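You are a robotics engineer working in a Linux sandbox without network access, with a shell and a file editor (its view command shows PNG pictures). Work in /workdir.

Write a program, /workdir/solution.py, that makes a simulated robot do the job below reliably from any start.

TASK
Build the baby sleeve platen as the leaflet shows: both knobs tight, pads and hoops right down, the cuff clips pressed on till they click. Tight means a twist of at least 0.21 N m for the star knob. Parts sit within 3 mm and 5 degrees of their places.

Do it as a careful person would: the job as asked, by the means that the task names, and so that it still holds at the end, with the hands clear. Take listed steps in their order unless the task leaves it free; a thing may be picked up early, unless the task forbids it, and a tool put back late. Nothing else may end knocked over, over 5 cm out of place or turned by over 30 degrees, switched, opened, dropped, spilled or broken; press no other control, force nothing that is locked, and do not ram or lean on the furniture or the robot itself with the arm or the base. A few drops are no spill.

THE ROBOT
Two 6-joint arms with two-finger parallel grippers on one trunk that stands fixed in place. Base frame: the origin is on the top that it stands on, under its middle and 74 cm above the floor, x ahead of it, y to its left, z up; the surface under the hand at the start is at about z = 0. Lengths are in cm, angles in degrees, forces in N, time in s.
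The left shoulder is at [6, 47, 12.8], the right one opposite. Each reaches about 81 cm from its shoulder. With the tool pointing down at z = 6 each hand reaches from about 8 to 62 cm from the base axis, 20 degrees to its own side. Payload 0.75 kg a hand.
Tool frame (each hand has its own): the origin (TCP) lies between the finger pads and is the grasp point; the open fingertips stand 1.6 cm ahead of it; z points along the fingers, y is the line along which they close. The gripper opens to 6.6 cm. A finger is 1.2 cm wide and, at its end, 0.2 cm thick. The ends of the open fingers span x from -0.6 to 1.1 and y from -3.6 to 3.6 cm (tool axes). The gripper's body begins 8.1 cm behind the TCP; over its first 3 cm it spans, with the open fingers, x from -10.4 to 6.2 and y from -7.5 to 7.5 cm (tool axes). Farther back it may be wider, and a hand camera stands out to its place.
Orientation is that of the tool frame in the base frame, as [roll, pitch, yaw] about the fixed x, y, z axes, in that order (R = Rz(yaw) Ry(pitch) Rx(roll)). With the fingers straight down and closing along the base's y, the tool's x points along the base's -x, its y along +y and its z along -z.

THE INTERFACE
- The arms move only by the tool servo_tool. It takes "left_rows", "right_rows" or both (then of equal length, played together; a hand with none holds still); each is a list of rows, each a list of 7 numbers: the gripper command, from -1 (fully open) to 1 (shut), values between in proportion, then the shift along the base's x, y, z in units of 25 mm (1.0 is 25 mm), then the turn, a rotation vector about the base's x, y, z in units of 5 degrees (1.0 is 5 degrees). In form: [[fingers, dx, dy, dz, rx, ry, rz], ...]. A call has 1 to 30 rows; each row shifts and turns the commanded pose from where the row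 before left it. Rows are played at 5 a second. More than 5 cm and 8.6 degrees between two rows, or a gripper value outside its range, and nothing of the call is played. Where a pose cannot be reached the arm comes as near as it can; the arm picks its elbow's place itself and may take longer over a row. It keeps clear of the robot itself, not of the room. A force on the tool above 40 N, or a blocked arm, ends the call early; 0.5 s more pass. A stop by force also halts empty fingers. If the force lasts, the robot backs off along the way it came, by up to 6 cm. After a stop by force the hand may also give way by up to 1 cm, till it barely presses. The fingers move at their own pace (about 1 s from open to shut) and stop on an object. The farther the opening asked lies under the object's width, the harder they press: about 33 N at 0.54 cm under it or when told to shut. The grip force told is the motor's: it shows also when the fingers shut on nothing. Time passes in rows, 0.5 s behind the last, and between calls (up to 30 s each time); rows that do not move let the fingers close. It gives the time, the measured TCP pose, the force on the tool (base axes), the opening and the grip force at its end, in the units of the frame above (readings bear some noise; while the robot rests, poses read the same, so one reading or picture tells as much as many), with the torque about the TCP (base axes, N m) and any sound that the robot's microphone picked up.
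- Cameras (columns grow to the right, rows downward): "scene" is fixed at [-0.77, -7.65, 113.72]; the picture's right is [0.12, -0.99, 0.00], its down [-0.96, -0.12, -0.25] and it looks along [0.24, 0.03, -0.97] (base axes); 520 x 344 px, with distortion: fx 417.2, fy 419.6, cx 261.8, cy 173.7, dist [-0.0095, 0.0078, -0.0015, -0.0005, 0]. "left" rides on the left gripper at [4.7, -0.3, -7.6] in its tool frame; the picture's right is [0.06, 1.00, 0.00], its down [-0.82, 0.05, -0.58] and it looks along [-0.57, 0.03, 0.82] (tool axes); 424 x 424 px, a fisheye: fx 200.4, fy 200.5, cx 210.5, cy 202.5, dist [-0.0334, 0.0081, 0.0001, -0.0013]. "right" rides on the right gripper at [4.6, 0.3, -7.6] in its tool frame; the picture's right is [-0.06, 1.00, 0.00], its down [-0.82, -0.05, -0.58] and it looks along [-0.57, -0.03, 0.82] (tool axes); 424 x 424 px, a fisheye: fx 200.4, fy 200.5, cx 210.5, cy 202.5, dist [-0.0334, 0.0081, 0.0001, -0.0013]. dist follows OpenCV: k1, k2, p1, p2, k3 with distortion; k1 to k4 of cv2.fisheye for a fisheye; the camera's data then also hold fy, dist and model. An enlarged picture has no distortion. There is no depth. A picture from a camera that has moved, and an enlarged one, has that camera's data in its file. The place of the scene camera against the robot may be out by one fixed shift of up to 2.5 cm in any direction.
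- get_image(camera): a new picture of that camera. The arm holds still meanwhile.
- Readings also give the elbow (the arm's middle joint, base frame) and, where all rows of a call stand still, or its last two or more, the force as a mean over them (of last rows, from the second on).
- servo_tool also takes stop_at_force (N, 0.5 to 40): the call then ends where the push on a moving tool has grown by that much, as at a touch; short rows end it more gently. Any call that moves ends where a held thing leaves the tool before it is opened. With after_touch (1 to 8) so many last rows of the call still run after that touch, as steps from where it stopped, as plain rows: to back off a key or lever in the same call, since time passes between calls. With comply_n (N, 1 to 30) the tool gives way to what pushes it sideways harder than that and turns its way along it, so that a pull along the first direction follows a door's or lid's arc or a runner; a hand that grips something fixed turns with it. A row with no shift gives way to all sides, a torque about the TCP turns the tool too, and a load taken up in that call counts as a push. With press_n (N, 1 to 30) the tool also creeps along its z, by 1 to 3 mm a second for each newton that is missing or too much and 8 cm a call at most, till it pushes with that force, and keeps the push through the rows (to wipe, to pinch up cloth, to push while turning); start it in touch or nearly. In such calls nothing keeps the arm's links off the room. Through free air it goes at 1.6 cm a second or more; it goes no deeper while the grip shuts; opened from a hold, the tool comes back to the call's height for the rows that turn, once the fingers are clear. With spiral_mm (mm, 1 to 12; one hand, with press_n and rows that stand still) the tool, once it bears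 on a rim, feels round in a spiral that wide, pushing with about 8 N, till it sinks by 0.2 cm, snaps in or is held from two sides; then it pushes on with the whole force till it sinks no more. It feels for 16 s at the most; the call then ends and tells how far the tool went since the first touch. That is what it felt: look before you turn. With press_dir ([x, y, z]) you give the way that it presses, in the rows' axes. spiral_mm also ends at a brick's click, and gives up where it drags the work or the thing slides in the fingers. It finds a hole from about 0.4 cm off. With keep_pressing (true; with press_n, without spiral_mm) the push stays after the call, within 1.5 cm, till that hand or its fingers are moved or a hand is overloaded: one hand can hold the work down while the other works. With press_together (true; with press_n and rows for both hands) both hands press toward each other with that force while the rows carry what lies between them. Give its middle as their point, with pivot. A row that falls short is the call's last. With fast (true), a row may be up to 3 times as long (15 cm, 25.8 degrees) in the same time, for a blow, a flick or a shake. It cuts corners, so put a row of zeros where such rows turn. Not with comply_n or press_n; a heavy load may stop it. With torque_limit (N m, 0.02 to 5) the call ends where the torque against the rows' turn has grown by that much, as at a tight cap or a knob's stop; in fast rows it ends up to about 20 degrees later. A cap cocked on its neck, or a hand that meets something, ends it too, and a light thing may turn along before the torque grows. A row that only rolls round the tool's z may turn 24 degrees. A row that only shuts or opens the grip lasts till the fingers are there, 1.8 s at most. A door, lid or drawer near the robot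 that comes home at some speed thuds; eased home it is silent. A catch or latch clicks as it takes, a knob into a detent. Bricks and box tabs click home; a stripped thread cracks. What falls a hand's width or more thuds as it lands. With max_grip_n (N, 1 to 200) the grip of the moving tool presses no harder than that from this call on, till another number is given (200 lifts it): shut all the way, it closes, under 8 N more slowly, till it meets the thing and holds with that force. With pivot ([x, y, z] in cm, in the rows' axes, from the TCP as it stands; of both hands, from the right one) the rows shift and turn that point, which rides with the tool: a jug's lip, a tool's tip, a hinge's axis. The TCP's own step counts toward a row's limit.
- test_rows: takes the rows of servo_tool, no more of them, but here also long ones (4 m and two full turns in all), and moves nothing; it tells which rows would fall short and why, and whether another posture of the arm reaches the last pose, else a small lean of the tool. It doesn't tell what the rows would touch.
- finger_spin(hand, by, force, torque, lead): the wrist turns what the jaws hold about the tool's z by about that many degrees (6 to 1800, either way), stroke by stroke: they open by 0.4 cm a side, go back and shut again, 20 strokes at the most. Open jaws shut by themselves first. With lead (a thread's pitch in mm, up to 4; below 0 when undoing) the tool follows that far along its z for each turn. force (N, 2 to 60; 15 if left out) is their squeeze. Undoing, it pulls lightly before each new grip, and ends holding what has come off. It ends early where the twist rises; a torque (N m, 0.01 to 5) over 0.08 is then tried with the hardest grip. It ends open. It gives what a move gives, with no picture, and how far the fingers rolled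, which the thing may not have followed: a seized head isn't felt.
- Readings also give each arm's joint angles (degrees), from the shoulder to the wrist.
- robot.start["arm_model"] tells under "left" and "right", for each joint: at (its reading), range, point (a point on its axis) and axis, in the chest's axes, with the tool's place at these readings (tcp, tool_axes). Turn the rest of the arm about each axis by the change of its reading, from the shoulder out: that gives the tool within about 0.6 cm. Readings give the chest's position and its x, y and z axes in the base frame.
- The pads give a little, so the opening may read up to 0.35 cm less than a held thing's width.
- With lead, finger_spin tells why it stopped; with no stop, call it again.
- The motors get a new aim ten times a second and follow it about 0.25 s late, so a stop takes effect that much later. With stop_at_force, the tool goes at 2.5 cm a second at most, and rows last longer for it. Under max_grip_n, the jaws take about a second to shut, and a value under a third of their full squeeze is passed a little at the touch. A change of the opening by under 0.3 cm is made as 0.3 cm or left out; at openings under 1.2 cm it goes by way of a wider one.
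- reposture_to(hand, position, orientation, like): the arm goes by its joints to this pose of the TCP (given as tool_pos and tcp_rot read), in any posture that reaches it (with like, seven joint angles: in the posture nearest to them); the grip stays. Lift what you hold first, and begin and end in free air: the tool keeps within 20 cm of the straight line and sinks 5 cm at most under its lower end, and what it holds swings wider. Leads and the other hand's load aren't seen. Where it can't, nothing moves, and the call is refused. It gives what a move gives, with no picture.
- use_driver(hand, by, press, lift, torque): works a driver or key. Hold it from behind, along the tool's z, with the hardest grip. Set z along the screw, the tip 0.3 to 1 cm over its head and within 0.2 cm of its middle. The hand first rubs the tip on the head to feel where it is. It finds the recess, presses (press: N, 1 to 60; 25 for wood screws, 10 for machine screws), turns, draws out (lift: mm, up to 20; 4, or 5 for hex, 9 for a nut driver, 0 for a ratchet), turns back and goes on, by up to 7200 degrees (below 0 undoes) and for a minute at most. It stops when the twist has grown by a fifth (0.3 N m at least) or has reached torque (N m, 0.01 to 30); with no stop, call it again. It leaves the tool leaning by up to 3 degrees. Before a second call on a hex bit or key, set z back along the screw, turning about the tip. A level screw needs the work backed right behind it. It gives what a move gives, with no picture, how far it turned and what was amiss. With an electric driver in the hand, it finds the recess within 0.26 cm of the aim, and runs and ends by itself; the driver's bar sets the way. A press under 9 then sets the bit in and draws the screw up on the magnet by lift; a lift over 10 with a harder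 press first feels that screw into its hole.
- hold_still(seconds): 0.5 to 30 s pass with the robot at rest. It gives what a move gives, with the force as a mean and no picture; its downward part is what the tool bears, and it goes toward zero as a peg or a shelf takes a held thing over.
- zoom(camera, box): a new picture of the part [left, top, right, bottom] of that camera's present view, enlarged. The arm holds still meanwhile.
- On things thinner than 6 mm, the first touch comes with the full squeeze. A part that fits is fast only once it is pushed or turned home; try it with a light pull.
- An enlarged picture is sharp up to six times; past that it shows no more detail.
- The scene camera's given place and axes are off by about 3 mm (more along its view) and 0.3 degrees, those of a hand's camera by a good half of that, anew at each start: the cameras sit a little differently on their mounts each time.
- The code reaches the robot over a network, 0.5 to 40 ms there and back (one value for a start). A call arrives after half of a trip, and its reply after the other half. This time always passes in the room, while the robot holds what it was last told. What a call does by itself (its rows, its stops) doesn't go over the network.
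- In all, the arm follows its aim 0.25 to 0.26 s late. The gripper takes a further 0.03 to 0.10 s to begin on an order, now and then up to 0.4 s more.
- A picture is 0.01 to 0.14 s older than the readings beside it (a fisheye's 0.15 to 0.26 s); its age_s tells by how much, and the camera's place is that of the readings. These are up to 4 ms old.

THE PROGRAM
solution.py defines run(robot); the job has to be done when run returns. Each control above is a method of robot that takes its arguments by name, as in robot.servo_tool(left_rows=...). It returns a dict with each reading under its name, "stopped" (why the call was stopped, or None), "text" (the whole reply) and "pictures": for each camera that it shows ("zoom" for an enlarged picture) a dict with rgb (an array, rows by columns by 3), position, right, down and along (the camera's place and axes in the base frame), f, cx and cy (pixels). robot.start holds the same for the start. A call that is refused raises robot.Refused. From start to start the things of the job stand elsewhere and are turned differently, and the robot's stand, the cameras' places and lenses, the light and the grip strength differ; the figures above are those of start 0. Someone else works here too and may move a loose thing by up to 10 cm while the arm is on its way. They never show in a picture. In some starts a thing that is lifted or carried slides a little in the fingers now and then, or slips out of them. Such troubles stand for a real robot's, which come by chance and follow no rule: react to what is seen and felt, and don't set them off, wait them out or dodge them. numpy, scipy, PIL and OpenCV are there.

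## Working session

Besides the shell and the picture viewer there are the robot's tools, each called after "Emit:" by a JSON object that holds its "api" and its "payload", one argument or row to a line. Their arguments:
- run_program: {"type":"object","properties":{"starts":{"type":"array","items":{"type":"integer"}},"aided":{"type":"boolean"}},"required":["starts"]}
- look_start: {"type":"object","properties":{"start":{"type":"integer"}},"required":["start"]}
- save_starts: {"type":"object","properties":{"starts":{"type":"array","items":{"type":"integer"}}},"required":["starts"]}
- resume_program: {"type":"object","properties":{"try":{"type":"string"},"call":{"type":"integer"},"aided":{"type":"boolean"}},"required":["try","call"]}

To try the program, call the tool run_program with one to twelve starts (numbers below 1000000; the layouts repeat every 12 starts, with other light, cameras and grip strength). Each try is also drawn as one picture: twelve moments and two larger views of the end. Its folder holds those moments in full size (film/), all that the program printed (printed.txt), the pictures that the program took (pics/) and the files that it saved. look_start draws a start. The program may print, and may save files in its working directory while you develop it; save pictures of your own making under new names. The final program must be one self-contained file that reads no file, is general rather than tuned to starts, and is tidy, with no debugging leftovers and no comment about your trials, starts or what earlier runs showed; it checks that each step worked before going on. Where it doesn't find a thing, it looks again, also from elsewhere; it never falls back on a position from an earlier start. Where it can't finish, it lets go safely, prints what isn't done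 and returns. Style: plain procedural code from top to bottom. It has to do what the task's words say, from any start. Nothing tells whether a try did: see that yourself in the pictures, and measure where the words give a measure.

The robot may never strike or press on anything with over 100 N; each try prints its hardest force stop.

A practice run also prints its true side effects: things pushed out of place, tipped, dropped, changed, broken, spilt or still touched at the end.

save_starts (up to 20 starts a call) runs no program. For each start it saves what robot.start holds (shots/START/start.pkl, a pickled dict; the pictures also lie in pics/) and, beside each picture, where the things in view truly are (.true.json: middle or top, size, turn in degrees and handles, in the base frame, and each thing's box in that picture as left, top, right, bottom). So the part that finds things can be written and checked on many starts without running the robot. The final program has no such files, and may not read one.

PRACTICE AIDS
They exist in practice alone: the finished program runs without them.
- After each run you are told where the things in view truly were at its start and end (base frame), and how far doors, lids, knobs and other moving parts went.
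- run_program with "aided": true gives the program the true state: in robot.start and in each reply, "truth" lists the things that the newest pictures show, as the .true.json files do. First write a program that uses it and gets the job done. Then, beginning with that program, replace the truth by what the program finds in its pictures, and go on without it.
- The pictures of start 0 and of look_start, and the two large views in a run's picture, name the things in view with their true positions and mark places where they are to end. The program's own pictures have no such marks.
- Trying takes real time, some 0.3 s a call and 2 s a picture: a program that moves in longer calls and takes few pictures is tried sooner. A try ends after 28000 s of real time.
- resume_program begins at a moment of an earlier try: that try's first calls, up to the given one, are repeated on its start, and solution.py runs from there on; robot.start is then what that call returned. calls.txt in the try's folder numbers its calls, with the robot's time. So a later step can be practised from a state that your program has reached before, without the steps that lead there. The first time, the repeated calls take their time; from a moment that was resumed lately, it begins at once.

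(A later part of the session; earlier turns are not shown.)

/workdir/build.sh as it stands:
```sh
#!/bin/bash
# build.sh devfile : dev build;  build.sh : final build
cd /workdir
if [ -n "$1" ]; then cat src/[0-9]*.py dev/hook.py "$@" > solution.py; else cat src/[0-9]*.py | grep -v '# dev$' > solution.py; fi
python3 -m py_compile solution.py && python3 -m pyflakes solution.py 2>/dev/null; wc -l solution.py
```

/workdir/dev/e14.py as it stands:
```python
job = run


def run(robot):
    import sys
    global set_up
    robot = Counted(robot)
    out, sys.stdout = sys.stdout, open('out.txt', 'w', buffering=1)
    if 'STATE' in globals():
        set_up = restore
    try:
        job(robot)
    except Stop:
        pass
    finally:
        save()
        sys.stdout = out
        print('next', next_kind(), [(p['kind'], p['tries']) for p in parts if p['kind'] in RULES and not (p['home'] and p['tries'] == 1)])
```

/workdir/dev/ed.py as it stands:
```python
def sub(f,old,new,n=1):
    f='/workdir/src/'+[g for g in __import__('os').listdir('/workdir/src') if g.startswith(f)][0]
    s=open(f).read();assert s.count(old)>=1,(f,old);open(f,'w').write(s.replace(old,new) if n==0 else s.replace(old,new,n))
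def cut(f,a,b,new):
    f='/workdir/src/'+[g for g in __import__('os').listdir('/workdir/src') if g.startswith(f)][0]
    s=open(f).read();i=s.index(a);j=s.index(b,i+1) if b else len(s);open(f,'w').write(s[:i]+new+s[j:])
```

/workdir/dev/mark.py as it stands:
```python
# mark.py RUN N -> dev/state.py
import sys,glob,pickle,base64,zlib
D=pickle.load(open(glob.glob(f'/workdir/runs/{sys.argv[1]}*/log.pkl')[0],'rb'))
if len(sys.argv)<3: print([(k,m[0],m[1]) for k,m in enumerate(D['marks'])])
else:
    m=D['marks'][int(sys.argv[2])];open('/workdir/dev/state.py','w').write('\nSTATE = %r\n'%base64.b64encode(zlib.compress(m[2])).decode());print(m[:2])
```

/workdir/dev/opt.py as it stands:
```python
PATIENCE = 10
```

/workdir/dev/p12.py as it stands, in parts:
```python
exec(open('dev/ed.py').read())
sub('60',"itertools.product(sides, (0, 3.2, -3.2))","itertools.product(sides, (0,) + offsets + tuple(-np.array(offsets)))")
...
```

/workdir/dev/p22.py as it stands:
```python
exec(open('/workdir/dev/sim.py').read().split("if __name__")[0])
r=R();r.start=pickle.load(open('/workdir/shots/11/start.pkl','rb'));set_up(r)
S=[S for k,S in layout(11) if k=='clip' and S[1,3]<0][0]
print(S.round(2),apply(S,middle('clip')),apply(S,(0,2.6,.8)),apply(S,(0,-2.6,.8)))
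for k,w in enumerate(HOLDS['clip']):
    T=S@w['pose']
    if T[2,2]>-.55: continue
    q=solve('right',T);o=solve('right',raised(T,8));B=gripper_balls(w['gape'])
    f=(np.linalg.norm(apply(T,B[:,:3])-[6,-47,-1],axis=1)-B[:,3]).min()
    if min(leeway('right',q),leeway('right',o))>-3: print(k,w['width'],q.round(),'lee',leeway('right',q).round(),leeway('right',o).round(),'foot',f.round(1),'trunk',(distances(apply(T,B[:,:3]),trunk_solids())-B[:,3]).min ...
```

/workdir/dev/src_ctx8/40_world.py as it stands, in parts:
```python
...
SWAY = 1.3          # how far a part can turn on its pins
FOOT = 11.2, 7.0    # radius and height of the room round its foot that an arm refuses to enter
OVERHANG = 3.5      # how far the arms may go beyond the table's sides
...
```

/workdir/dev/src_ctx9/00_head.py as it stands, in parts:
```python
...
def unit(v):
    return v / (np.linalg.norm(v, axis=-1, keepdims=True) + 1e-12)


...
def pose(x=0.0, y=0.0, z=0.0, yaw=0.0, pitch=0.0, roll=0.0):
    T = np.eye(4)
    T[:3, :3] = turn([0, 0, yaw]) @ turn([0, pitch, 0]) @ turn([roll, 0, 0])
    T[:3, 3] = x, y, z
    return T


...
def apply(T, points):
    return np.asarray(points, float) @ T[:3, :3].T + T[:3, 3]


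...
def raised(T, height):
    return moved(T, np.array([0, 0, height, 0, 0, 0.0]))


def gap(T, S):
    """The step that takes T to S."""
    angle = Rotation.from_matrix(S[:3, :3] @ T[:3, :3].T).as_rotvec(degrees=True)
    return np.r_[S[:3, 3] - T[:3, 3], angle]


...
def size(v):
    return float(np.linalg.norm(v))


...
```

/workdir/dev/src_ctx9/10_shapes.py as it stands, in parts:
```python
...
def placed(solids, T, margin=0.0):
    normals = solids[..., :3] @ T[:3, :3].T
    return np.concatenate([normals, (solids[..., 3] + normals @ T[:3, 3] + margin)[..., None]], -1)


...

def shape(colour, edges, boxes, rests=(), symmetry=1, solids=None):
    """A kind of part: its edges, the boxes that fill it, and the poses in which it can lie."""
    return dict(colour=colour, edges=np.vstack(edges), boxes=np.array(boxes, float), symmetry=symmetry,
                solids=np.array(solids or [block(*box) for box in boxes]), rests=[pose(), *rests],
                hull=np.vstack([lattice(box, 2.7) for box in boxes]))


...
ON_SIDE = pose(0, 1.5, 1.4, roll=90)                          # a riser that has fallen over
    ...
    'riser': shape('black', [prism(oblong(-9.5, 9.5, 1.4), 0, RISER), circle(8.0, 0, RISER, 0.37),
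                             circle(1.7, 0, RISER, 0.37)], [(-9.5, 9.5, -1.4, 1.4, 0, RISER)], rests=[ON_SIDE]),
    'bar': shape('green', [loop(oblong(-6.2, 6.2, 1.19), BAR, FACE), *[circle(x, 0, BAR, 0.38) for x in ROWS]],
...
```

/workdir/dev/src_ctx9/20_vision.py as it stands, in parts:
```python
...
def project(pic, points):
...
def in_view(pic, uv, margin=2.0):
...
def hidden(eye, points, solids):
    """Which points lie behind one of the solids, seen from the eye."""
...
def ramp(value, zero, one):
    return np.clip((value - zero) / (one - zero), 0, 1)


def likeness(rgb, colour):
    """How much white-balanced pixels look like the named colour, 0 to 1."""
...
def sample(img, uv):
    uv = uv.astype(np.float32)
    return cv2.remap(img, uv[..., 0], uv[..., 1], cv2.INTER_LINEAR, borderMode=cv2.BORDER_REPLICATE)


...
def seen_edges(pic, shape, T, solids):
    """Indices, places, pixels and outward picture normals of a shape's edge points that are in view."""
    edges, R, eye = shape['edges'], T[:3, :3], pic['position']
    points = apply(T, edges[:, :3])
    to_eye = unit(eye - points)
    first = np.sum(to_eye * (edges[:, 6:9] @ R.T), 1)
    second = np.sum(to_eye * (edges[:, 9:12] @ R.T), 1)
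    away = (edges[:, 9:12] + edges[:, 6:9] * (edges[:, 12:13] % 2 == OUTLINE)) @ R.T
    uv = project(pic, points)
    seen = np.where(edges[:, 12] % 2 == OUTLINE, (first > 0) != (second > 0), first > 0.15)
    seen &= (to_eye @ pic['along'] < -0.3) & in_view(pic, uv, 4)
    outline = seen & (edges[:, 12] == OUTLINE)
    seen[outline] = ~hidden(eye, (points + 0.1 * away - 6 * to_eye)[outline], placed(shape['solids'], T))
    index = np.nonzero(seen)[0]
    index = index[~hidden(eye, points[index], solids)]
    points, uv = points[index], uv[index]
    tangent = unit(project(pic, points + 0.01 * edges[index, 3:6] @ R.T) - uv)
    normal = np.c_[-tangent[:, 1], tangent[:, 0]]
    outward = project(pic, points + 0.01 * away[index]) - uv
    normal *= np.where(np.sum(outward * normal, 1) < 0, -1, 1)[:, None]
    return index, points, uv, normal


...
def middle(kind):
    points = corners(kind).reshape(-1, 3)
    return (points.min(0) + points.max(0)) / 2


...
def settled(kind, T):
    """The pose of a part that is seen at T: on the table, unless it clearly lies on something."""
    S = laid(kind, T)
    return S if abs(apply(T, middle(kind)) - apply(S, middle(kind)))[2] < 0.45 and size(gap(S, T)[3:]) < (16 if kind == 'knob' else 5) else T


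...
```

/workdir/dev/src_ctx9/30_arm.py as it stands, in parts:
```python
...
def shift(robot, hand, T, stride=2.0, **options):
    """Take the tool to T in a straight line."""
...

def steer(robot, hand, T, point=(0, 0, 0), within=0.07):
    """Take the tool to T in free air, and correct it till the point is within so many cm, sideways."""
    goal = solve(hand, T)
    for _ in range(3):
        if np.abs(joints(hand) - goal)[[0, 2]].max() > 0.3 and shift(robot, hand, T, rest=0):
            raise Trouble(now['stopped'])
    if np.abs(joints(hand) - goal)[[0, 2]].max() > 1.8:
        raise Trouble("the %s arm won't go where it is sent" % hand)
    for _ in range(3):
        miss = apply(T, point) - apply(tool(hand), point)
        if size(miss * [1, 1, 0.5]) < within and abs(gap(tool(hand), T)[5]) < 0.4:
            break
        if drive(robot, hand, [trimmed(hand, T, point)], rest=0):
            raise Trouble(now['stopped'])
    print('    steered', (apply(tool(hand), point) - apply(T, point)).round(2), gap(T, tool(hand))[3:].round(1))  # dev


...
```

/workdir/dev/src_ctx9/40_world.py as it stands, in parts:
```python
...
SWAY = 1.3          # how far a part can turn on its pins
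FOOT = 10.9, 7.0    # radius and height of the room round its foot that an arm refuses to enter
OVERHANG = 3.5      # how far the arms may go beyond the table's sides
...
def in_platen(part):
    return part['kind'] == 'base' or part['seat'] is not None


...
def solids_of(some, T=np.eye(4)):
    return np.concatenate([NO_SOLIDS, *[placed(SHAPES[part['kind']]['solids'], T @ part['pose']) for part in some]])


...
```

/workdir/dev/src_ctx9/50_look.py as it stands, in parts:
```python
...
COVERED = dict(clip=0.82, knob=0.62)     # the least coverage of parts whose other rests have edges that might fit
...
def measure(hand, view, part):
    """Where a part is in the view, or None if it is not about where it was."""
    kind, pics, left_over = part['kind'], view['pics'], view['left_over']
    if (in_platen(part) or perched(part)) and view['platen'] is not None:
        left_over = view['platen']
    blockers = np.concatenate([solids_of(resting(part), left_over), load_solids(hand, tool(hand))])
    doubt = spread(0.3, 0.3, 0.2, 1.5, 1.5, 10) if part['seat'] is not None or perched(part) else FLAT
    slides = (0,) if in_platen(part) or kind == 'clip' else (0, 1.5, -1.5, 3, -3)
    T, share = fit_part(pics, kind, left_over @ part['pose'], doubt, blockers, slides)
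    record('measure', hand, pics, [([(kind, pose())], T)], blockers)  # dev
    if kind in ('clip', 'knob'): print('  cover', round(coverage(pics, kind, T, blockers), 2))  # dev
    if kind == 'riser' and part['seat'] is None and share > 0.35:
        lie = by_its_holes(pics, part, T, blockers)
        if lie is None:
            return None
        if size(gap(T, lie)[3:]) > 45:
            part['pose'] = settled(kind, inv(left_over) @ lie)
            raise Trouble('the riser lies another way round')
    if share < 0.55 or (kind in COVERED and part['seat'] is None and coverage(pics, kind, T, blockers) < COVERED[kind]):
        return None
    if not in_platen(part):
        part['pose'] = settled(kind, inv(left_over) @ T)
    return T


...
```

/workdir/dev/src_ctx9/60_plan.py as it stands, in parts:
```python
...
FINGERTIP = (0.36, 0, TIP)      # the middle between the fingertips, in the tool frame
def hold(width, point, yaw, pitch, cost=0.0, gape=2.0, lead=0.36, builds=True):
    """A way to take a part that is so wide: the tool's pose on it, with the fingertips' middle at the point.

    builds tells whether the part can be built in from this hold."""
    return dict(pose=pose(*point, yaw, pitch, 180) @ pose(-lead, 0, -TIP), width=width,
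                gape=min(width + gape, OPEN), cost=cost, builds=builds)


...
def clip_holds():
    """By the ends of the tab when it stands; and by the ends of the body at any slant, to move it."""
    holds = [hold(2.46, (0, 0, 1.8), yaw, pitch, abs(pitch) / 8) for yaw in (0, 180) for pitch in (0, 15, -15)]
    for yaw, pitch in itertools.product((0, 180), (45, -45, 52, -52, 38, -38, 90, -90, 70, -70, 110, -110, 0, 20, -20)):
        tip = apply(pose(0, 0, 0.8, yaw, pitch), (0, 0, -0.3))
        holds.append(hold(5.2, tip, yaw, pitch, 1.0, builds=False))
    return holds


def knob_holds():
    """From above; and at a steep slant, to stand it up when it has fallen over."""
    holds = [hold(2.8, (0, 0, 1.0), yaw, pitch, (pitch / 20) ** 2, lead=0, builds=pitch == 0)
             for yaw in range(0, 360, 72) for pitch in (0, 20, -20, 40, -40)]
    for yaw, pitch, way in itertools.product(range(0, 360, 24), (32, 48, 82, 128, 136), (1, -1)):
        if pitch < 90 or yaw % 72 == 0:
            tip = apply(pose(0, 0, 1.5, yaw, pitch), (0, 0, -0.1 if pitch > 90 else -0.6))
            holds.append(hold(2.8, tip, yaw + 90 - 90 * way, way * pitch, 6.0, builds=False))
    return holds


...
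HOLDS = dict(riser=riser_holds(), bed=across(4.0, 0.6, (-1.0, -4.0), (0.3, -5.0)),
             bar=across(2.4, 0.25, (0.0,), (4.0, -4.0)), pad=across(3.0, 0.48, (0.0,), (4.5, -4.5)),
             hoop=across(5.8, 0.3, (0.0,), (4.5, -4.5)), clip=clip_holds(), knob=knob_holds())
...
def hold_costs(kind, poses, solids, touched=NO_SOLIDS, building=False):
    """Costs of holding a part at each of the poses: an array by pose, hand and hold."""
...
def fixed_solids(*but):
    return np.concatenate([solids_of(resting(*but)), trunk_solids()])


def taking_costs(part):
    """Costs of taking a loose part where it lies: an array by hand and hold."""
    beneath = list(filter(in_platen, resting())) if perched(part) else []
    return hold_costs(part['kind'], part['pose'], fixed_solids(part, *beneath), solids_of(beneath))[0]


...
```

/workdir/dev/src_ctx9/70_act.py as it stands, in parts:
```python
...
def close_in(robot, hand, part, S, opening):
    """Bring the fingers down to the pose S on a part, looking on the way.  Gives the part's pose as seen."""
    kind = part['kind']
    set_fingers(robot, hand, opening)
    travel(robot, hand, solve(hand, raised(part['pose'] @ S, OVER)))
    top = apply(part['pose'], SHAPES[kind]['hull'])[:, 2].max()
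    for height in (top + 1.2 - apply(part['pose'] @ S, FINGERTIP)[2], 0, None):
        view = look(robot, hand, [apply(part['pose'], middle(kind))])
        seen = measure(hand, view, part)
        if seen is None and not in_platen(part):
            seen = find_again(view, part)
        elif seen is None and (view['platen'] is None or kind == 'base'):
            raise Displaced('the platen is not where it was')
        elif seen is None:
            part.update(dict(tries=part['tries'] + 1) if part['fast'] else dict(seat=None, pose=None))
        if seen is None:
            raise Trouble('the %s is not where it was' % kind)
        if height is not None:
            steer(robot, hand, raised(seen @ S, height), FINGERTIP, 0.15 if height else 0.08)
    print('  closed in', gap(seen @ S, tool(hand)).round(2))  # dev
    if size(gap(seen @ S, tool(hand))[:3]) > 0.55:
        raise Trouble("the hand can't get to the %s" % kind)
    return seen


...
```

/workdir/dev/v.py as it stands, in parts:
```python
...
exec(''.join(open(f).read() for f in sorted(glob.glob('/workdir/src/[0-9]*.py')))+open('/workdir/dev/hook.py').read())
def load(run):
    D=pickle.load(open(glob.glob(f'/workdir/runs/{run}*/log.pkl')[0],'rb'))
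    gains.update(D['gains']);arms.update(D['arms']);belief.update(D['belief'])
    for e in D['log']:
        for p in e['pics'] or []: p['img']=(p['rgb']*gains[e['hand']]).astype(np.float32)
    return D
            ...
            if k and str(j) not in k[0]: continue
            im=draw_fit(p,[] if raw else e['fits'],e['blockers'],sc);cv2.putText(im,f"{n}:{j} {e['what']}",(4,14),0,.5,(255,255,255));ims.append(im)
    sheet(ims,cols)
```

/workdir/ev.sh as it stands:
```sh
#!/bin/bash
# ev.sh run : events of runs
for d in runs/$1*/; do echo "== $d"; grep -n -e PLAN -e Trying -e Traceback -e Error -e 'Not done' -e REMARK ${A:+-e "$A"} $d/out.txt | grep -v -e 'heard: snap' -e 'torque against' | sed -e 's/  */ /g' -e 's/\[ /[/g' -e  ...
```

View /workdir/m.png

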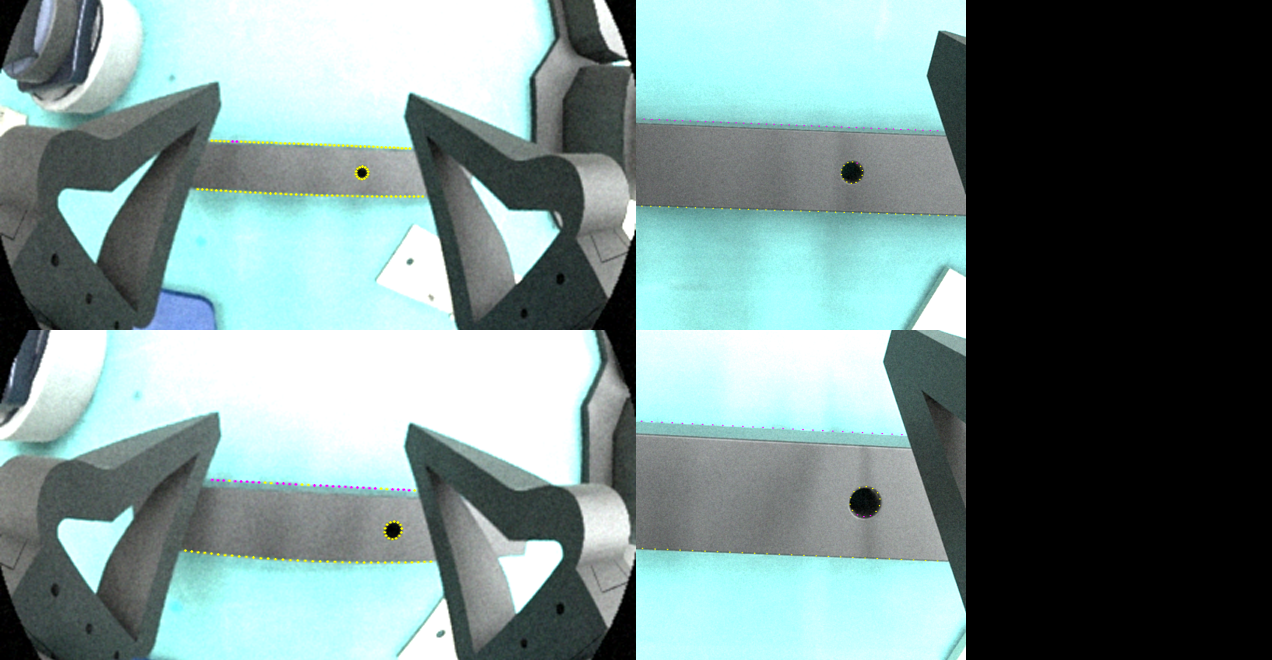

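```bash
cd /workdir && cat > dev/t15.py <<'EOF'
exec(open('/workdir/dev/v.py').read().split("if __name__")[0])
for run in ('045_start34','045_start27','045_start32','045_start47','045_start33'):
  D=load(run);rows=[]
  for e in D['log']:
    if e['what']!='measure' or e['fits'][0][0][0][0]!='riser': continue
    T=e['fits'][0][1]
    if abs(T[2,3])>.3: continue
    p=e['pics'][-1]
    for s in (1,-1):
      P=apply(T,[(x,1.4*s,z) for x in np.linspace(-8,8,17) for z in (1.2,1.8)]);n=T[:3,1]*s
      c=unit(p['position']-P)@n;uv=project(p,P)
      ok=(c>.03)&in_view(p,uv)&~hidden(p['position'],P,placed(p['robot'],pose(),.2))
      if ok.any():
        col=sample(p['img'],uv[None])[0][ok]
        rows.append((c[ok].mean(),likeness(col,'black').mean(),*col.mean(0)))
  print(run,' '.join('%.2f:%.2f(%d,%d)'%r[:4] for r in sorted(rows)))
EOF
python3 dev/t15.py
```

```text
bash:  9701 Killed                     python3 dev/t15.py
```

```bash
cd /workdir && sed -i 's/^  D=load(run);rows=\[\]/  D=None;D=pickle.load(open(f"runs\/{run}\/log.pkl","rb"));rows=[]/; s/^    p=e\[.pics.\]\[-1\]/    p=e["pics"][-1];p["img"]=(p["rgb"]*D["gains"][e["hand"]]).astype(np.float32)/' dev/t15.py && python3 dev/t15.py; du -sh runs; df -h . | tail -1; free -g | head -2
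```

```text
045_start34 0.06:0.02(54,76)
045_start27 
045_start32 
045_start47 
045_start33 
9.8G	runs
/dev/vda        252G   12G   70G  14% /
               total        used        free      shared  buff/cache   available
Mem:               3           0           2           0           1           3
```

```bash
cd /workdir && cat > dev/t15.py <<'EOF'
exec(open('/workdir/dev/v.py').read().split("if __name__")[0])
for run in ('045_start34','045_start27','045_start32','045_start47','045_start33'):
  D=None;D=pickle.load(open(f"runs/{run}/log.pkl","rb"));rows=[]
  for e in D['log']:
   if e['what']!='orient': continue
   for shapes,T0 in e['fits']:
    if shapes[0][0]!='riser': continue
    T=T0@shapes[0][1]
    if abs(T[2,3])>.3: continue
    p=e['pics'][0];img=(p["rgb"]*D["gains"][e["hand"]]).astype(np.float32)
    for s in (1,-1):
      P=apply(T,[(x,1.4*s,z) for x in np.linspace(-8,8,17) for z in (1.2,1.8)]);n=T[:3,1]*s
      c=unit(p['position']-P)@n;uv=project(p,P)
      ok=(c>.08)&in_view(p,uv)&~hidden(p['position'],P,placed(p['robot'],pose(),.2))&(np.linalg.norm(P-p['position'],axis=1)<28)
      if ok.any():
        col=sample(img,uv[None])[0][ok]
        rows+=list(zip(c[ok],likeness(col,'black')))
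  rows=np.array(rows)
  print(run,' '.join('%.2f:%.2f(%d)'%(a,rows[m,1].mean(),m.sum()) for a in np.arange(.08,.8,.05) for m in [(rows[:,0]>=a)&(rows[:,0]<a+.05)] if m.any()))
EOF
python3 dev/t15.py; rm -f runs/0[0-3]*/log.pkl; du -sh runs
```

```text
7.2G	runsTraceback (most recent call last):
  File "/workdir/dev/t15.py", line 7, in <module>
    if shapes[0][0]!='riser': continue
       ~~~~~~^^^
IndexError: list index out of range
```

```bash
cd /workdir && sed -i "s/if shapes\[0\]\[0\]!='riser'/if not shapes or shapes[0][0]!='riser'/" dev/t15.py && python3 dev/t15.py
```

```text
045_start34 0.13:1.00(1) 0.18:0.99(14) 0.23:1.00(1) 0.28:0.98(9) 0.33:1.00(15) 0.38:1.00(19) 0.43:0.97(34) 0.48:0.95(33) 0.53:0.93(30) 0.58:0.94(42) 0.63:0.86(26) 0.68:0.95(21) 0.73:1.00(9) 0.78:1.00(3)
045_start27 0.08:0.55(22) 0.13:0.18(2) 0.18:0.20(14) 0.28:0.61(10) 0.33:0.89(9) 0.38:0.98(5) 0.48:1.00(9) 0.53:1.00(5)
045_start32 0.38:1.00(2) 0.43:1.00(42) 0.48:1.00(16) 0.58:1.00(2) 0.63:1.00(3) 0.68:0.60(1) 0.73:0.95(21) 0.78:0.61(4)
045_start47 0.08:0.24(7) 0.13:0.66(28) 0.23:1.00(2)
045_start33 0.13:0.48(3) 0.18:0.92(31) 0.23:1.00(22) 0.28:1.00(48) 0.33:1.00(12) 0.38:1.00(12) 0.43:1.00(10) 0.48:1.00(8) 0.53:1.00(9) 0.58:1.00(41) 0.63:1.00(15) 0.78:1.00(2)
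```

```bash
cd /workdir && F="grep -v -e \[rec -e TRUE -e MARK -e surprise -e orient"; sed -n 1705,1742p runs/045_start27/out.txt | grep -v -e '\[rec' -e MARK -e surprise -e 'orient pl' | cut -c1-150; echo;  sed -n 1514,1550p runs/045_start32/out.txt | grep -v -e '\[rec' -e MARK -e surprise -e 'orient pl' | cut -c1-150; echo; sed -n 1719,1753p runs/045_start47/out.txt | grep -v -e '\[rec' -e MARK -e surprise -e 'orient pl' | cut -c1-150; echo;  sed -n 470,523p runs/045_start47/out.txt | grep -v -e '\[rec' -e MARK -e surprise -e 'orient' | cut -c1-150; grep -n "measure(" src/*
```

```text
PLAN clip right 11 False [ 27. -48.   0.] 13.9 t 2199.4
  travel right [ -24.    9.  121.   29.   93. -153.] ways 2 room 3.3 2.5
  orient loose [-0.25 -0.35 -0.02  0.32  0.48 -0.24] 0.73 43 sd [0.05 0.06 0.06 1.33 1.13 1.23] []
  measure clip [ 0.01 -0.02  0.   -0.04 -0.18 -0.25] 0.8 94 [0.8]
  cover 0.63
  find clip [ 27.2 -47.9   0.8] 90 -50 0.82 97 0.63 1.0
  find clip [ 24.7 -48.7   0.9] 90 27 0.15 27 0.28 1.0
  find clip [ 28.7 -46.2   1.3] 0 149 0.09 11 0.31 1.0
    steered [ 0.09  0.07 -0.01] [-0.2 -0.1  0.1]
  orient loose [-0.15 -0.28 -0.18 -0.56 -0.31 -0.16] 0.51 28 sd [0.06 0.05 0.07 1.13 0.92 1.58] []
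  measure clip [-0.07  0.48  0.    0.56  0.3   0.14] 0.41 45 [0.41]
  cover 0.64
  find clip [ 27.4 -48.3   0.6] 90 30 0.27 30 0.59 1.0
  find clip [ 28.1 -46.2   0.6] 90 -141 0.3 36 0.42 1.0
  find clip [ 24.8 -46.7   0.7] 90 -3 0.22 27 0.34 1.0
Trying again: the clip is not where it was
   TRUE cuff clip [28.3, 5.9, 5.8] 173.0 0 [4.4, 7.2]
   TRUE cuff clip [29.6, -46.3, 0.8] -59.0 90 [0.0, 1.6]
  travel left [  0.  -5.  75.   0. 110.   0.] ways 1 room 7.7 2.5
  travel right [  0. -20. 100.   0. 100.   0.] ways 1 room 5.1 2.5
  find clip [ 27.4 -48.1   0.7] 90 -167 0.83 322 0.91 1.0
  find clip [ 25.6 -48.8   0.8] 90 145 0.34 78 0.44 1.0
  find clip [ 29.  -46.4   1.4] 0 121 0.2 55 0.38 1.0
  plan clip [50.]
PLAN clip right 23 False [ 27. -48.   0.] 13.9 t 2225.8

PLAN clip right 11 False [ 27. -48.   0.] 14.5 t 2000.7
  travel right [  -6.   22.  102.   24.  101. -151.] ways 2 room 1.8 2.2
  orient loose [ 0.23 -0.34 -0.14  0.62  0.18 -0.31] 0.89 54 sd [0.06 0.06 0.07 1.3  1.31 1.05] []
  measure clip [ 0.01 -0.02 -0.01 -0.03 -0.02 -0.01] 0.84 103 [0.84]
  cover 0.79
  find clip [ 36.4 -41.8   0.8] 90 -31 0.87 106 0.8 1.0
  find clip [ 34.6 -42.9   0.7] 90 129 0.22 39 0.4 1.0
  find clip [ 37.9 -40.3   1.4] 0 144 0.17 20 0.35 1.0
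    steered [-0.07 -0.08 -0.15] [-0.1  0.2  0.1]
  orient loose [ 0.08 -0.17 -0.13  0.28  0.3  -0.38] 0.75 41 sd [0.05 0.05 0.02 0.7  0.6  1.36] []
  measure clip [ 0.01 -0.03  0.01 -0.2  -0.07  0.34] 0.79 87 [0.79]
  cover 0.74
  find clip [ 34.6 -42.3   0.5] 90 19 0.31 38 0.46 1.0
  find clip [ 36.2 -40.1   0.2] 90 12 0.36 40 0.63 1.0
  find clip [ 35.  -39.5   1.1] 90 -164 0.23 38 0.26 1.0
Trying again: the clip is not where it was
   TRUE cuff clip [27.7, 39.8, 0.8] -53.0 90 [0.0, 1.6]
   TRUE cuff clip [35.4, -41.3, 0.8] -43.0 90 [0.0, 1.6]
  travel left [ 15. -20. 100.   0. 100.   0.] ways 1 room 11.4 2.5
  travel right [  0.  -5.  75.   0. 110.   0.] ways 1 room 2.8 2.4
  find clip [ 36.5 -42.    0.7] 90 87 0.83 223 0.9 1.0
  find clip [ 34.9 -43.4   0.8] 90 98 0.23 42 0.38 1.0
  find clip [ 37.8 -39.5   1.4] 0 139 0.2 34 0.28 1.0
  plan clip [50. 50. 50. 50.]
PLAN clip right 23 False [ 27. -48.   0.] 14.5 t 2037.9

PLAN clip left 11 False [27. 36.  0.] 14.4 t 2239.3
  travel right [  0. -20. 100.   0. 100.   0.] ways 1 room 3.4 2.5
  travel left [ -23.   20.  105.   47.   86. -126.] ways 1 room 6.6 2.5
  orient loose [ 0.27 -0.09  0.08  0.84 -0.07 -0.38] 0.93 55 sd [0.05 0.06 0.05 1.25 1.03 0.98] []
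  measure clip [-0.01 -0.01 -0.01 -0.21  0.2   0.13] 0.91 107 [0.91]
  cover 0.86
    steered [-0.02 -0.04  0.13] [ 0.2 -0.3 -0. ]
  orient loose [ 0.06 -0.05 -0.07  0.61 -0.02  0.04] 0.96 53 sd [0.04 0.05 0.02 0.62 0.6  1.18] []
  measure clip [-0.   -0.02  0.01 -0.19 -0.05 -0.29] 0.96 106 [0.96]
  cover 0.88
    steered [ 0.02 -0.01 -0.05] [-0.   0.2 -0.1]
  orient loose [-0.28 -0.99  0.24  0.19 -0.26 -0.06] 0.6 37 sd [0.06 0.08 0.05 0.86 0.73 1.76] []
  measure clip [-0.01  0.04  0.11 -0.16  0.11  0.38] 0.79 98 [0.79]
  cover 0.77
  find clip [42.9 49.5  0.6] 90 -59 0.66 82 0.77 1.0
  find clip [45.2 53.4  0.3] 90 -59 0.29 54 0.44 1.0
  find clip [44.2 49.4  0.7] 90 -123 0.17 20 0.57 0.95
  closed in [-0.3  -0.96  0.01 -0.84  0.19  0.62]
Trying again: the hand can't get to the clip
   TRUE cuff clip [42.8, 46.8, 0.8] -92.0 90 [0.0, 1.6]
   TRUE cuff clip [14.1, -36.0, 0.8] 34.0 90 [0.0, 1.6]

  measure riser [-0.03  0.06 -0.05  0.13  0.11 -0.09] 0.99 178 [0.99, 0.89, 0.79, 0.93, 0.74]
  holes [ 0.25 -0.25]
  closed in [ 0.    0.03  0.04 -0.25 -0.15  0.2 ]
  width 2.75 33.4
  load riser [ 0.01 -0.03  0.05 -0.06 -0.27  0.32] 0.96 158 
  view (array([-3. , -0.4]), np.float64(0.04))
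  travel right [ 69.  43.  43.   0.  92. 152.] ways 1 room 3.3 2.5
  load riser [ 0.01 -0.02  0.05 -0.19 -0.01  0.3 ] 0.95 194 
  support 2 [-0.01  0.01 -0.01  0.01  0.12 -0.09] 0.77 405 [0.01 0.01 0.02 0.09 0.1  0.05]
  support 1 [-0.   -0.    0.01 -0.01  0.02 -0.05] 0.88 316 [0.01 0.01 0.02 0.09 0.1  0.06]
    steered [-0.11  0.01 -0.12] [-0.1  0.2  0.1]
  load riser [ 0.01 -0.02  0.04 -0.09  0.09  0.29] 0.96 242 
  support 1 [-0.01  0.    0.    0.01  0.01 -0.04] 0.91 184 [0.01 0.01 0.03 0.12 0.16 0.07]
    steered [0.   0.02 0.13] [ 0.2 -0.1  0.2]
    entered [ 0.02 -0.07 -0.33] [-1.4, -3.5, -1.9]
    lower [ 0.11  0.34  0.36  1.12 -0.59 -0.06] [1.6, 6.2, 0.2] None
    lower [ 0.   -0.2  -0.28 -0.27  0.14 -0.14] [-1.2, -4.4, -2.5] None
  load riser [-0.09 -0.02  0.09 -0.58  5.68 -0.12] 0.98 164 SLIPPED
  support 1 [ 0.   -0.04 -0.01  0.07  0.02  0.01] 0.89 97 [0.01 0.02 0.03 0.14 0.18 0.09]
  state [[-0.06, 0.06, 5.05], [-0.04, 0.03, 4.47]] [-0.2 -5.3  0.3]
  view (array([-2.6, -3.4]), np.float64(0.06))
  travel right [ 69.  41.  47.  -2.  96. 152.] ways 1 room 2.6 2.1
  load riser [ 0.    0.   -0.01 -0.17 -0.11  0.02] 0.98 256 
  support 2 [ 0.   -0.01  0.01 -0.2  -0.05  0.1 ] 0.73 349 [0.   0.01 0.02 0.14 0.12 0.05]
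  support 1 [ 0.   -0.   -0.01 -0.04 -0.04 -0.02] 0.8 267 [0.01 0.01 0.03 0.19 0.12 0.07]
Trying again: out of reach
   TRUE bed riser [19.7, 4.8, 2.5] 98.0 0 [1.0, 4.0]
   TRUE bed riser [25.9, 2.8, 11.2] 99.0 1 [9.7, 12.8]
src/50_look.py:155:def measure(hand, view, part):
src/70_act.py:47:        seen = measure(hand, view, part)
```

```bash
cd /workdir && sed -i 's/^    for e in D\[.log.\]:$/    for e in D["log"] if full else ():/; s/^def load(run):/def load(run,full=False):/' dev/v.py && sed -i "s/^            im=draw_fit(p,/            p['img']=(p['rgb']*gains[e['hand']]).astype(np.float32);im=draw_fit(p,/" dev/v.py && sed -n 1705,1731p runs/045_start27/out.txt | grep -A1 'measure clip' | grep rec; sed -n 1719,1753p runs/045_start47/out.txt | grep -A1 'measure clip' | grep rec
```

```text
    [rec 472 t=2210 cpu=188]
    [rec 475 t=2215 cpu=190]
    [rec 467 t=2259 cpu=208]
    [rec 470 t=2262 cpu=208]
    [rec 473 t=2264 cpu=209]
```

```bash
cd /workdir && python3 dev/v.py 045_start27 s0.8 c4 472 475 && cp m.png m1.png && python3 dev/v.py 045_start47 s0.8 c4 470 473 && python3 -c "
import cv2,numpy as np
a=cv2.imread('m1.png');b=cv2.imread('m.png');w=min(a.shape[1],b.shape[1]);cv2.imwrite('m.png',np.vstack([a[:,:w],b[:,:w]]))"
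```

```text
(no output)
```

View /workdir/m.png

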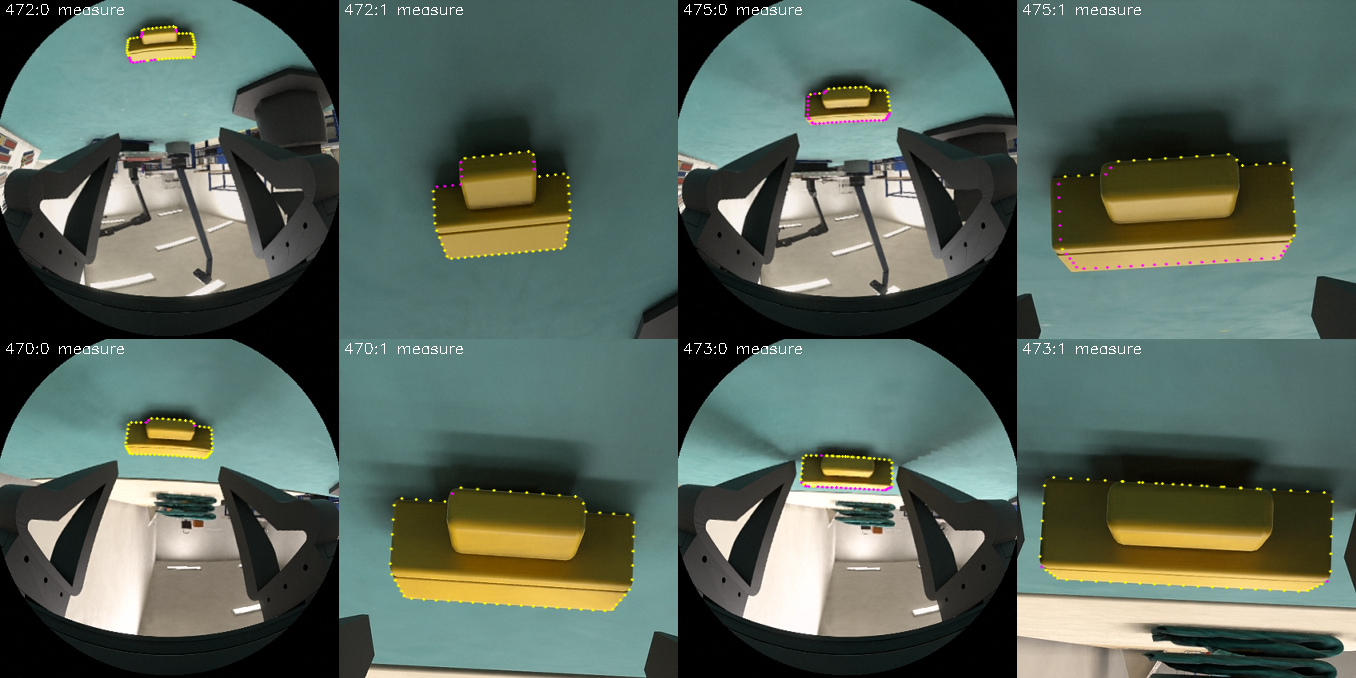

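```bash
cd /workdir && sed -n 60,120p dev/hook.py
```

```text
    if len(MARKS) > STOP_AFTER or name == STOP_AT:
        raise Stop()


def restore(robot):
    D = pickle.loads(zlib.decompress(base64.b64decode(STATE)))
    now.update(D['now']); now.update(robot.start)
    for a in D['arms'].values():
        a['lens']['rgb'] = np.zeros(a['lens']['rgb'], np.uint8)
    arms.update(D['arms']); belief.update(D['belief']); parts[:] = D['parts']; gains.update(D['gains']); scene.update(D['scene'])
    CALLS[0] = D['calls']
    if len(belief['doubt']) == 26: belief['doubt'] = np.pad(belief['doubt'], (0, 3)); unsettle(.5)
    for p in parts: p.setdefault('home', True); p.setdefault('sway', 0.0); p.setdefault('tries', 0); p.setdefault('fast', False); p.setdefault('source', None)
    for a in arms.values(): a.setdefault('busy', False)
    return D['extra']


def show(*hands):
    print('   NOW', [l for l in now['text'].split('\n') if not l.startswith(('left_', 'right_', 'chest', 't:'))], *[(now[h + '_wrist_force'], now[h + '_ft_torque'], now[h + '_grip_width']) for h in hands])


def truths(robot, cam, kind=''):
    T = now.get('truth')
    for t in ((T['things'] if isinstance(T, dict) else T) if T else []):
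        if kind in t['name'].split()[-1]:
            print('   TRUE', t['name'], t['centre'], t['yaw'], t['tilt'], t['foot_top_z'])


def remarks(hand):
    lines = [l for l in now['text'].split('\n') if l.strip() and not l.startswith(('left_', 'right_', 'chest', 't:', 'left joints allow', 'right joints allow', 'stops so far'))]
    if lines:
        print('   REMARK', hand, joints(hand).round(), (arms[hand]['aim'] - joints(hand)).round(1), ' | '.join(lines)[:400])
```

```bash
cd /workdir && cat > /tmp/e.py <<'EOF'
exec(open('dev/ed.py').read())
sub('10','''def shape(colour, edges, boxes, rests=(), symmetry=1, solids=None):
    """A kind of part: its edges, the boxes that fill it, and the poses in which it can lie."""
    return dict(colour=colour, edges=np.vstack(edges), boxes=np.array(boxes, float), symmetry=symmetry,
''','''def shape(colour, edges, boxes, rests=(), symmetry=1, solids=None, sheen=0.0):
    """A kind of part: its edges, the boxes that fill it, and the poses in which it can lie.

    A face that is seen more aslant than sheen (a cosine) mirrors the table, and its edges can't be trusted."""
    return dict(colour=colour, edges=np.vstack(edges), boxes=np.array(boxes, float), symmetry=symmetry, sheen=sheen,
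''')
sub('10',"rests=[ON_SIDE]),","rests=[ON_SIDE], sheen=0.27),")
sub('20',"    seen &= (to_eye @ pic['along'] < -0.3) & in_view(pic, uv, 4)\n","    seen &= (np.maximum(first, second) > shape['sheen']) & (to_eye @ pic['along'] < -0.3) & in_view(pic, uv, 4)\n")
sub('20',"    return S if abs(apply(T, middle(kind)) - apply(S, middle(kind)))[2] < 0.45 and size(gap(S, T)[3:]) < (16 if kind == 'knob' else 5) else T\n",
"""    height = (apply(T, middle(kind)) - apply(S, middle(kind)))[2]
    return T if height > 0.45 or (height > -0.2 and size(gap(S, T)[3:]) > (16 if kind == 'knob' else 5)) else S
""")
sub('50','''def measure(hand, view, part):
    """Where a part is in the view, or None if it is not about where it was."""''','''def measure(hand, view, part, afresh):
    """Where a part is in the view, or None if it is not about where it was.  Afresh, less is taken for granted."""''')
sub('50',"slides = (0,) if in_platen(part) or kind == 'clip' else (0, 1.5, -1.5, 3, -3)","slides = (0, 1.5, -1.5, 3, -3) if afresh and not in_platen(part) and kind != 'clip' else (0,)")
sub('50',"if share < 0.55 or (kind in COVERED and part['seat'] is None and","if share < 0.55 or (afresh and kind in COVERED and part['seat'] is None and")
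sub('70',"""    for height in (top + 1.2 - apply(part['pose'] @ S, FINGERTIP)[2], 0, None):
""","""    hover = top + 1.2 - apply(part['pose'] @ S, FINGERTIP)[2]
    for stage in range(3):
""")
sub('70',"seen = measure(hand, view, part)","seen = measure(hand, view, part, afresh=stage == 0)")
sub('70',"""        if height is not None:
            steer(robot, hand, raised(seen @ S, height), FINGERTIP, 0.15 if height else 0.08)
""","""        if stage == 0:
            steer(robot, hand, raised(seen @ S, hover), FINGERTIP, 0.15)
        elif stage == 1:
            steer(robot, hand, seen @ S, FINGERTIP, 0.08, stop_at_force=20)
""")
sub('30',"def steer(robot, hand, T, point=(0, 0, 0), within=0.07):","def steer(robot, hand, T, point=(0, 0, 0), within=0.07, **options):")
sub('30',"and shift(robot, hand, T, rest=0):","and shift(robot, hand, T, rest=0, **options):")
cut('60','    """By the ends of the tab when','def knob_holds','''    """By the ends of the tab when it stands; and, to move it, by the ends of its body or tab at any slant."""
    holds = [hold(2.46, (0, 0, 1.8), yaw, pitch, abs(pitch) / 8) for yaw in (0, 180) for pitch in (0, 15, -15)]
    slants = list(itertools.product((0, 180), (45, -45, 52, -52, 38, -38, 90, -90, 70, -70, 110, -110, 0, 20, -20)))
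    holds += [hold(5.2, apply(pose(0, 0, 0.8, yaw, pitch), (0, 0, -0.3)), yaw, pitch, 1.0, builds=False) for yaw, pitch in slants]
    for yaw, pitch in slants:
        sine = np.sin(np.radians(pitch))
        if 30 < abs(pitch) <= 90:
            holds.append(hold(2.46, apply(pose(yaw=yaw), (-0.3 * sine, 0, 1.8 + 0.75 * sine ** 2)), yaw, pitch, 3.0, builds=False))
    return holds


''')
sub('60','''    """Costs of taking a loose part where it lies: an array by hand and hold."""
''','''    """Costs of taking a loose part where it lies: an array by hand and hold.  A camera under the hand sees it badly."""
''')
sub('60',"    return hold_costs(part['kind'], part['pose'], fixed_solids(part, *beneath), solids_of(beneath))[0]\n",
"""    camera_side = np.array([(part['pose'] @ way['pose'])[2, 0] for way in HOLDS[part['kind']]])
    return hold_costs(part['kind'], part['pose'], fixed_solids(part, *beneath), solids_of(beneath))[0] + 3 * ramp(camera_side, -0.45, -0.75)
""")
sub('40',"FOOT = 10.9, 7.0 ","FOOT = 11.2, 7.0 ")
EOF
python3 /tmp/e.py; python3 dev/mark.py 045_start47 | tail -12; python3 dev/mark.py 045_start34 | head -8; python3 dev/p22.py | grep -v ' 5.2 '
```

```text
[(0, 'riser', 0), (1, 'riser', 57), (2, 'riser held', 84), (3, 'riser', 99), (4, 'pad held', 125), (5, 'riser', 139), (6, 'pad held', 169), (7, 'riser', 182), (8, 'riser', 211), (9, 'riser held', 253), (10, 'riser on', 295), (11, 'riser', 313), (12, 'riser held', 336), (13, 'riser', 370), (14, 'riser held', 411), (15, 'riser on', 457), (16, 'bed', 475), (17, 'bed held', 498), (18, 'bed on', 592), (19, 'bed', 612), (20, 'bed held', 637), (21, 'bed on', 677), (22, 'bar', 695), (23, 'bar held', 723), (24, 'bar on', 764), (25, 'knob', 782), (26, 'knob held', 804), (27, 'knob on', 821), (28, 'knob', 941), (29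, 'knob held', 962), (30, 'knob', 980), (31, 'knob held', 1001), (32, 'knob on', 1021), (33, 'pad', 1155), (34, 'pad held', 1180), (35, 'pad on', 1205), (36, 'pad', 1225), (37, 'pad held', 1246), (38, 'pad on', 1283), (39, 'hoop', 1303), (40, 'hoop held', 1330), (41, 'hoop on', 1357), (42, 'hoop', 1377), (43, 'hoop held', 1401), (44, 'hoop on', 1426), (45, 'clip', 1446), (46, 'clip', 1460), (47, 'clip held', 1482), (48, 'clip', 1494), (49, 'clip held', 1514), (50, 'clip on', 1570), (51, 'clip', 1586), (52, 'clip', 1595), (53, 'clip', 1606), (54, 'clip', 1617), (55, 'clip', 1628), (56, 'clip', 1639)]
[(0, 'riser', 0), (1, 'riser', 65), (2, 'bed held', 107), (3, 'riser', 122), (4, 'riser', 135), (5, 'riser', 151), (6, 'riser', 173), (7, 'riser', 195), (8, 'riser', 239), (9, 'riser', 279), (10, 'riser', 321), (11, 'riser', 361), (12, 'riser held', 403), (13, 'riser on', 447), (14, 'riser', 465), (15, 'riser held', 486), (16, 'riser', 519), (17, 'riser held', 554), (18, 'riser on', 600), (19, 'bed', 618), (20, 'bed held', 640), (21, 'bed on', 676), (22, 'bed', 696), (23, 'bed held', 719), (24, 'bed', 732), (25, 'bed held', 756), (26, 'bed on', 792), (27, 'bar', 812), (28, 'bar held', 839), (29, 'bar on', 875), (30, 'bar', 895), (31, 'knob', 932), (32, 'knob held', 952), (33, 'knob on', 976), (34, 'knob', 1098), (35, 'knob held', 1117), (36, 'knob', 1135), (37, 'knob held', 1158), (38, 'knob on', 1180), (39, 'pad', 1329), (40, 'pad held', 1354), (41, 'pad on', 1380), (42, 'pad', 1400), (43, 'pad held', 1424), (44, 'pad on', 1450), (45, 'pad', 1470), (46, 'pad held', 1494), (47, 'pad on', 1529), (48, 'hoop', 1549), (49, 'hoop held', 1575), (50, 'hoop on', 1600), (51, 'hoop', 1620), (52, 'hoop held', 1644), (53, 'hoop on', 1675), (54, 'clip', 1695), (55, 'clip held', 1716), (56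, 'clip', 1727), (57, 'clip held', 1748), (58, 'clip on', 1771), (59, 'clip', 1787), (60, 'clip held', 1810), (61, 'clip', 1825), (62, 'clip held', 1844), (63, 'clip', 1856), (64, 'clip held', 1877), (65, 'clip on', 1907)]
[[  0.   -0.6   0.8  12.9]
 [  0.    0.8   0.6 -36.8]
 [ -1.    0.    0.    0.8]
 [  0.    0.    0.    1. ]] [ 14.1 -36.    0.8] [ 12.2 -34.2   0.8] [ 15.1 -38.5   0.8]
43 2.46 [  53.  -26.  158.   -0.   47. -161.] lee 10.0 10.0 foot 13.3 trunk -2.2 2.8
45 2.46 [  46.   -8.  147.    5.   61. -171.] lee 0.0 2.0 foot 13.8 trunk 0.3 4.6
46 2.46 [ 43.  14. 133.   6.  78.   5.] lee 33.0 27.0 foot 13.6 trunk 2.7 6.2
48 2.46 [ 44.   8. 136.   6.  74.   6.] lee 32.0 31.0 foot 13.7 trunk 2.8 5.6
50 2.46 [ 42.  19. 129.   7.  83.   4.] lee 33.0 23.0 foot 13.6 trunk 2.7 6.2
52 2.46 [ 52. -24. 157.  -0.  47.  18.] lee 17.0 24.0 foot 13.3 trunk 1.4 1.4
54 2.46 [ 46.  -7. 146.   5.  61.   9.] lee 28.0 30.0 foot 13.8 trunk 2.9 3.8
```

```bash
cd /workdir && python3 dev/mark.py 045_start47 51 | tail -1 | cut -c1-200; ./build.sh dev/state.py dev/opt.py dev/e14.py
```

```text
('clip', 1586)
2538 solution.py
```

Emit:
{"api": "resume_program", "payload": {
  "try": "045_start47",
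  "call": 1586,
  "aided": true
}}

```text
start 47: the program ran to its end; ended at 2628 s after 103 calls; force stops 0; side effects: none; picture: runs/046_start47/film.png
truly, at the start (base frame, cm): platen base middle [17.3, 3.1, 3.2], turned 108.0 degrees; bed riser middle [29.7, 29.1, 1.5], turned -84.0 degrees; sleeve bed middle [20.4, 31.9, 0.8], turned -99.0 degrees; bed pad middle [32.0, 2.2, 0.5], turned -86.0 degrees; small hoop middle [42.5, 29.8, 0.7], turned -145.0 degrees; bed riser middle [45.4, -15.2, 1.5], turned -76.0 degrees; sleeve bed middle [50.3, -41.1, 0.8], turned -97.0 degrees; bed pad middle [38.0, -6.8, 0.5], turned -90.0 degrees; small hoop middle [31.0, -24.7, 0.7], turned -88.0 degrees; bridge bar middle [46.7, 4.8, 0.5], turned -141.0 degrees; cuff clip middle [42.8, 46.8, 0.8], turned -92.0 degrees; star knob middle [31.5, 42.9, 1.2], turned 140.0 degrees; cuff clip middle [14.1, -36.0, 0.8], turned 34.0 degrees; star knob middle [37.5, -49.8, 1.2], turned 32.0 degrees; orange block middle [31.5, 94.5, 9.1], turned -86.0 degrees; folded teal shirt middle [36.2, 94.7, 6.5], turned -90.0 degrees
truly, at the end (base frame, cm): platen base middle [24.2, 5.3, 3.2], turned 98.0 degrees; bed riser middle [19.7, 4.9, 2.5], turned 98.0 degrees; sleeve bed middle [20.1, 1.4, 4.8], turned 98.0 degrees; bed pad middle [29.6, -1.8, 5.7], turned 98.0 degrees; small hoop middle [29.6, -1.8, 5.1], turned 98.0 degrees; bed riser middle [28.6, 6.2, 2.5], turned 98.0 degrees; sleeve bed middle [29.0, 2.6, 4.8], turned 98.0 degrees; bed pad middle [20.7, -2.9, 5.7], turned 98.0 degrees; small hoop middle [20.7, -2.9, 5.1], turned -82.0 degrees; bridge bar middle [23.0, 13.4, 4.9], turned 98.0 degrees; cuff clip middle [27.9, 10.4,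 5.8], turned 98.0 degrees; star knob middle [18.6, 12.8, 6.5], turned 155.0 degrees; cuff clip middle [19.0, 9.2, 5.8], turned -82.0 degrees; star knob middle [27.5, 14.1, 6.5], turned 77.0 degrees
next None []
```

```bash
cd /workdir && W=110 ./ev.sh 046; grep -e 'closed in' -e width -e 'load clip' runs/046_start47/out.txt | head -8; ./build.sh dev/opt.py dev/e14.py
```

```text
== runs/046_start47/
3:clip R 48 >[42. 0. 0.] 20.3 t 2487.8; 56:clip L 1 t2535.5; 
  closed in [-0.02 -0.01  0.03 -0.15  0.49 -0.38]
  width 2.48 33.3
  load clip [-0.08 -0.   -0.05  0.26  3.45 -1.04] 0.79 79 SLIPPED
  load clip [-0.37  0.01  0.49  0.   14.49 -0.14] 0.72 68 SLIPPED
  closed in [ 0.13 -0.08  0.03  0.18 -0.07  0.11]
  width 2.48 33.0
  load clip [-0.03  0.01  0.03 -0.13 -0.65 -0.02] 0.99 83 
  load clip [-0.02  0.02  0.03 -0.07 -0.67 -0.09] 0.97 144 
2536 solution.py
```

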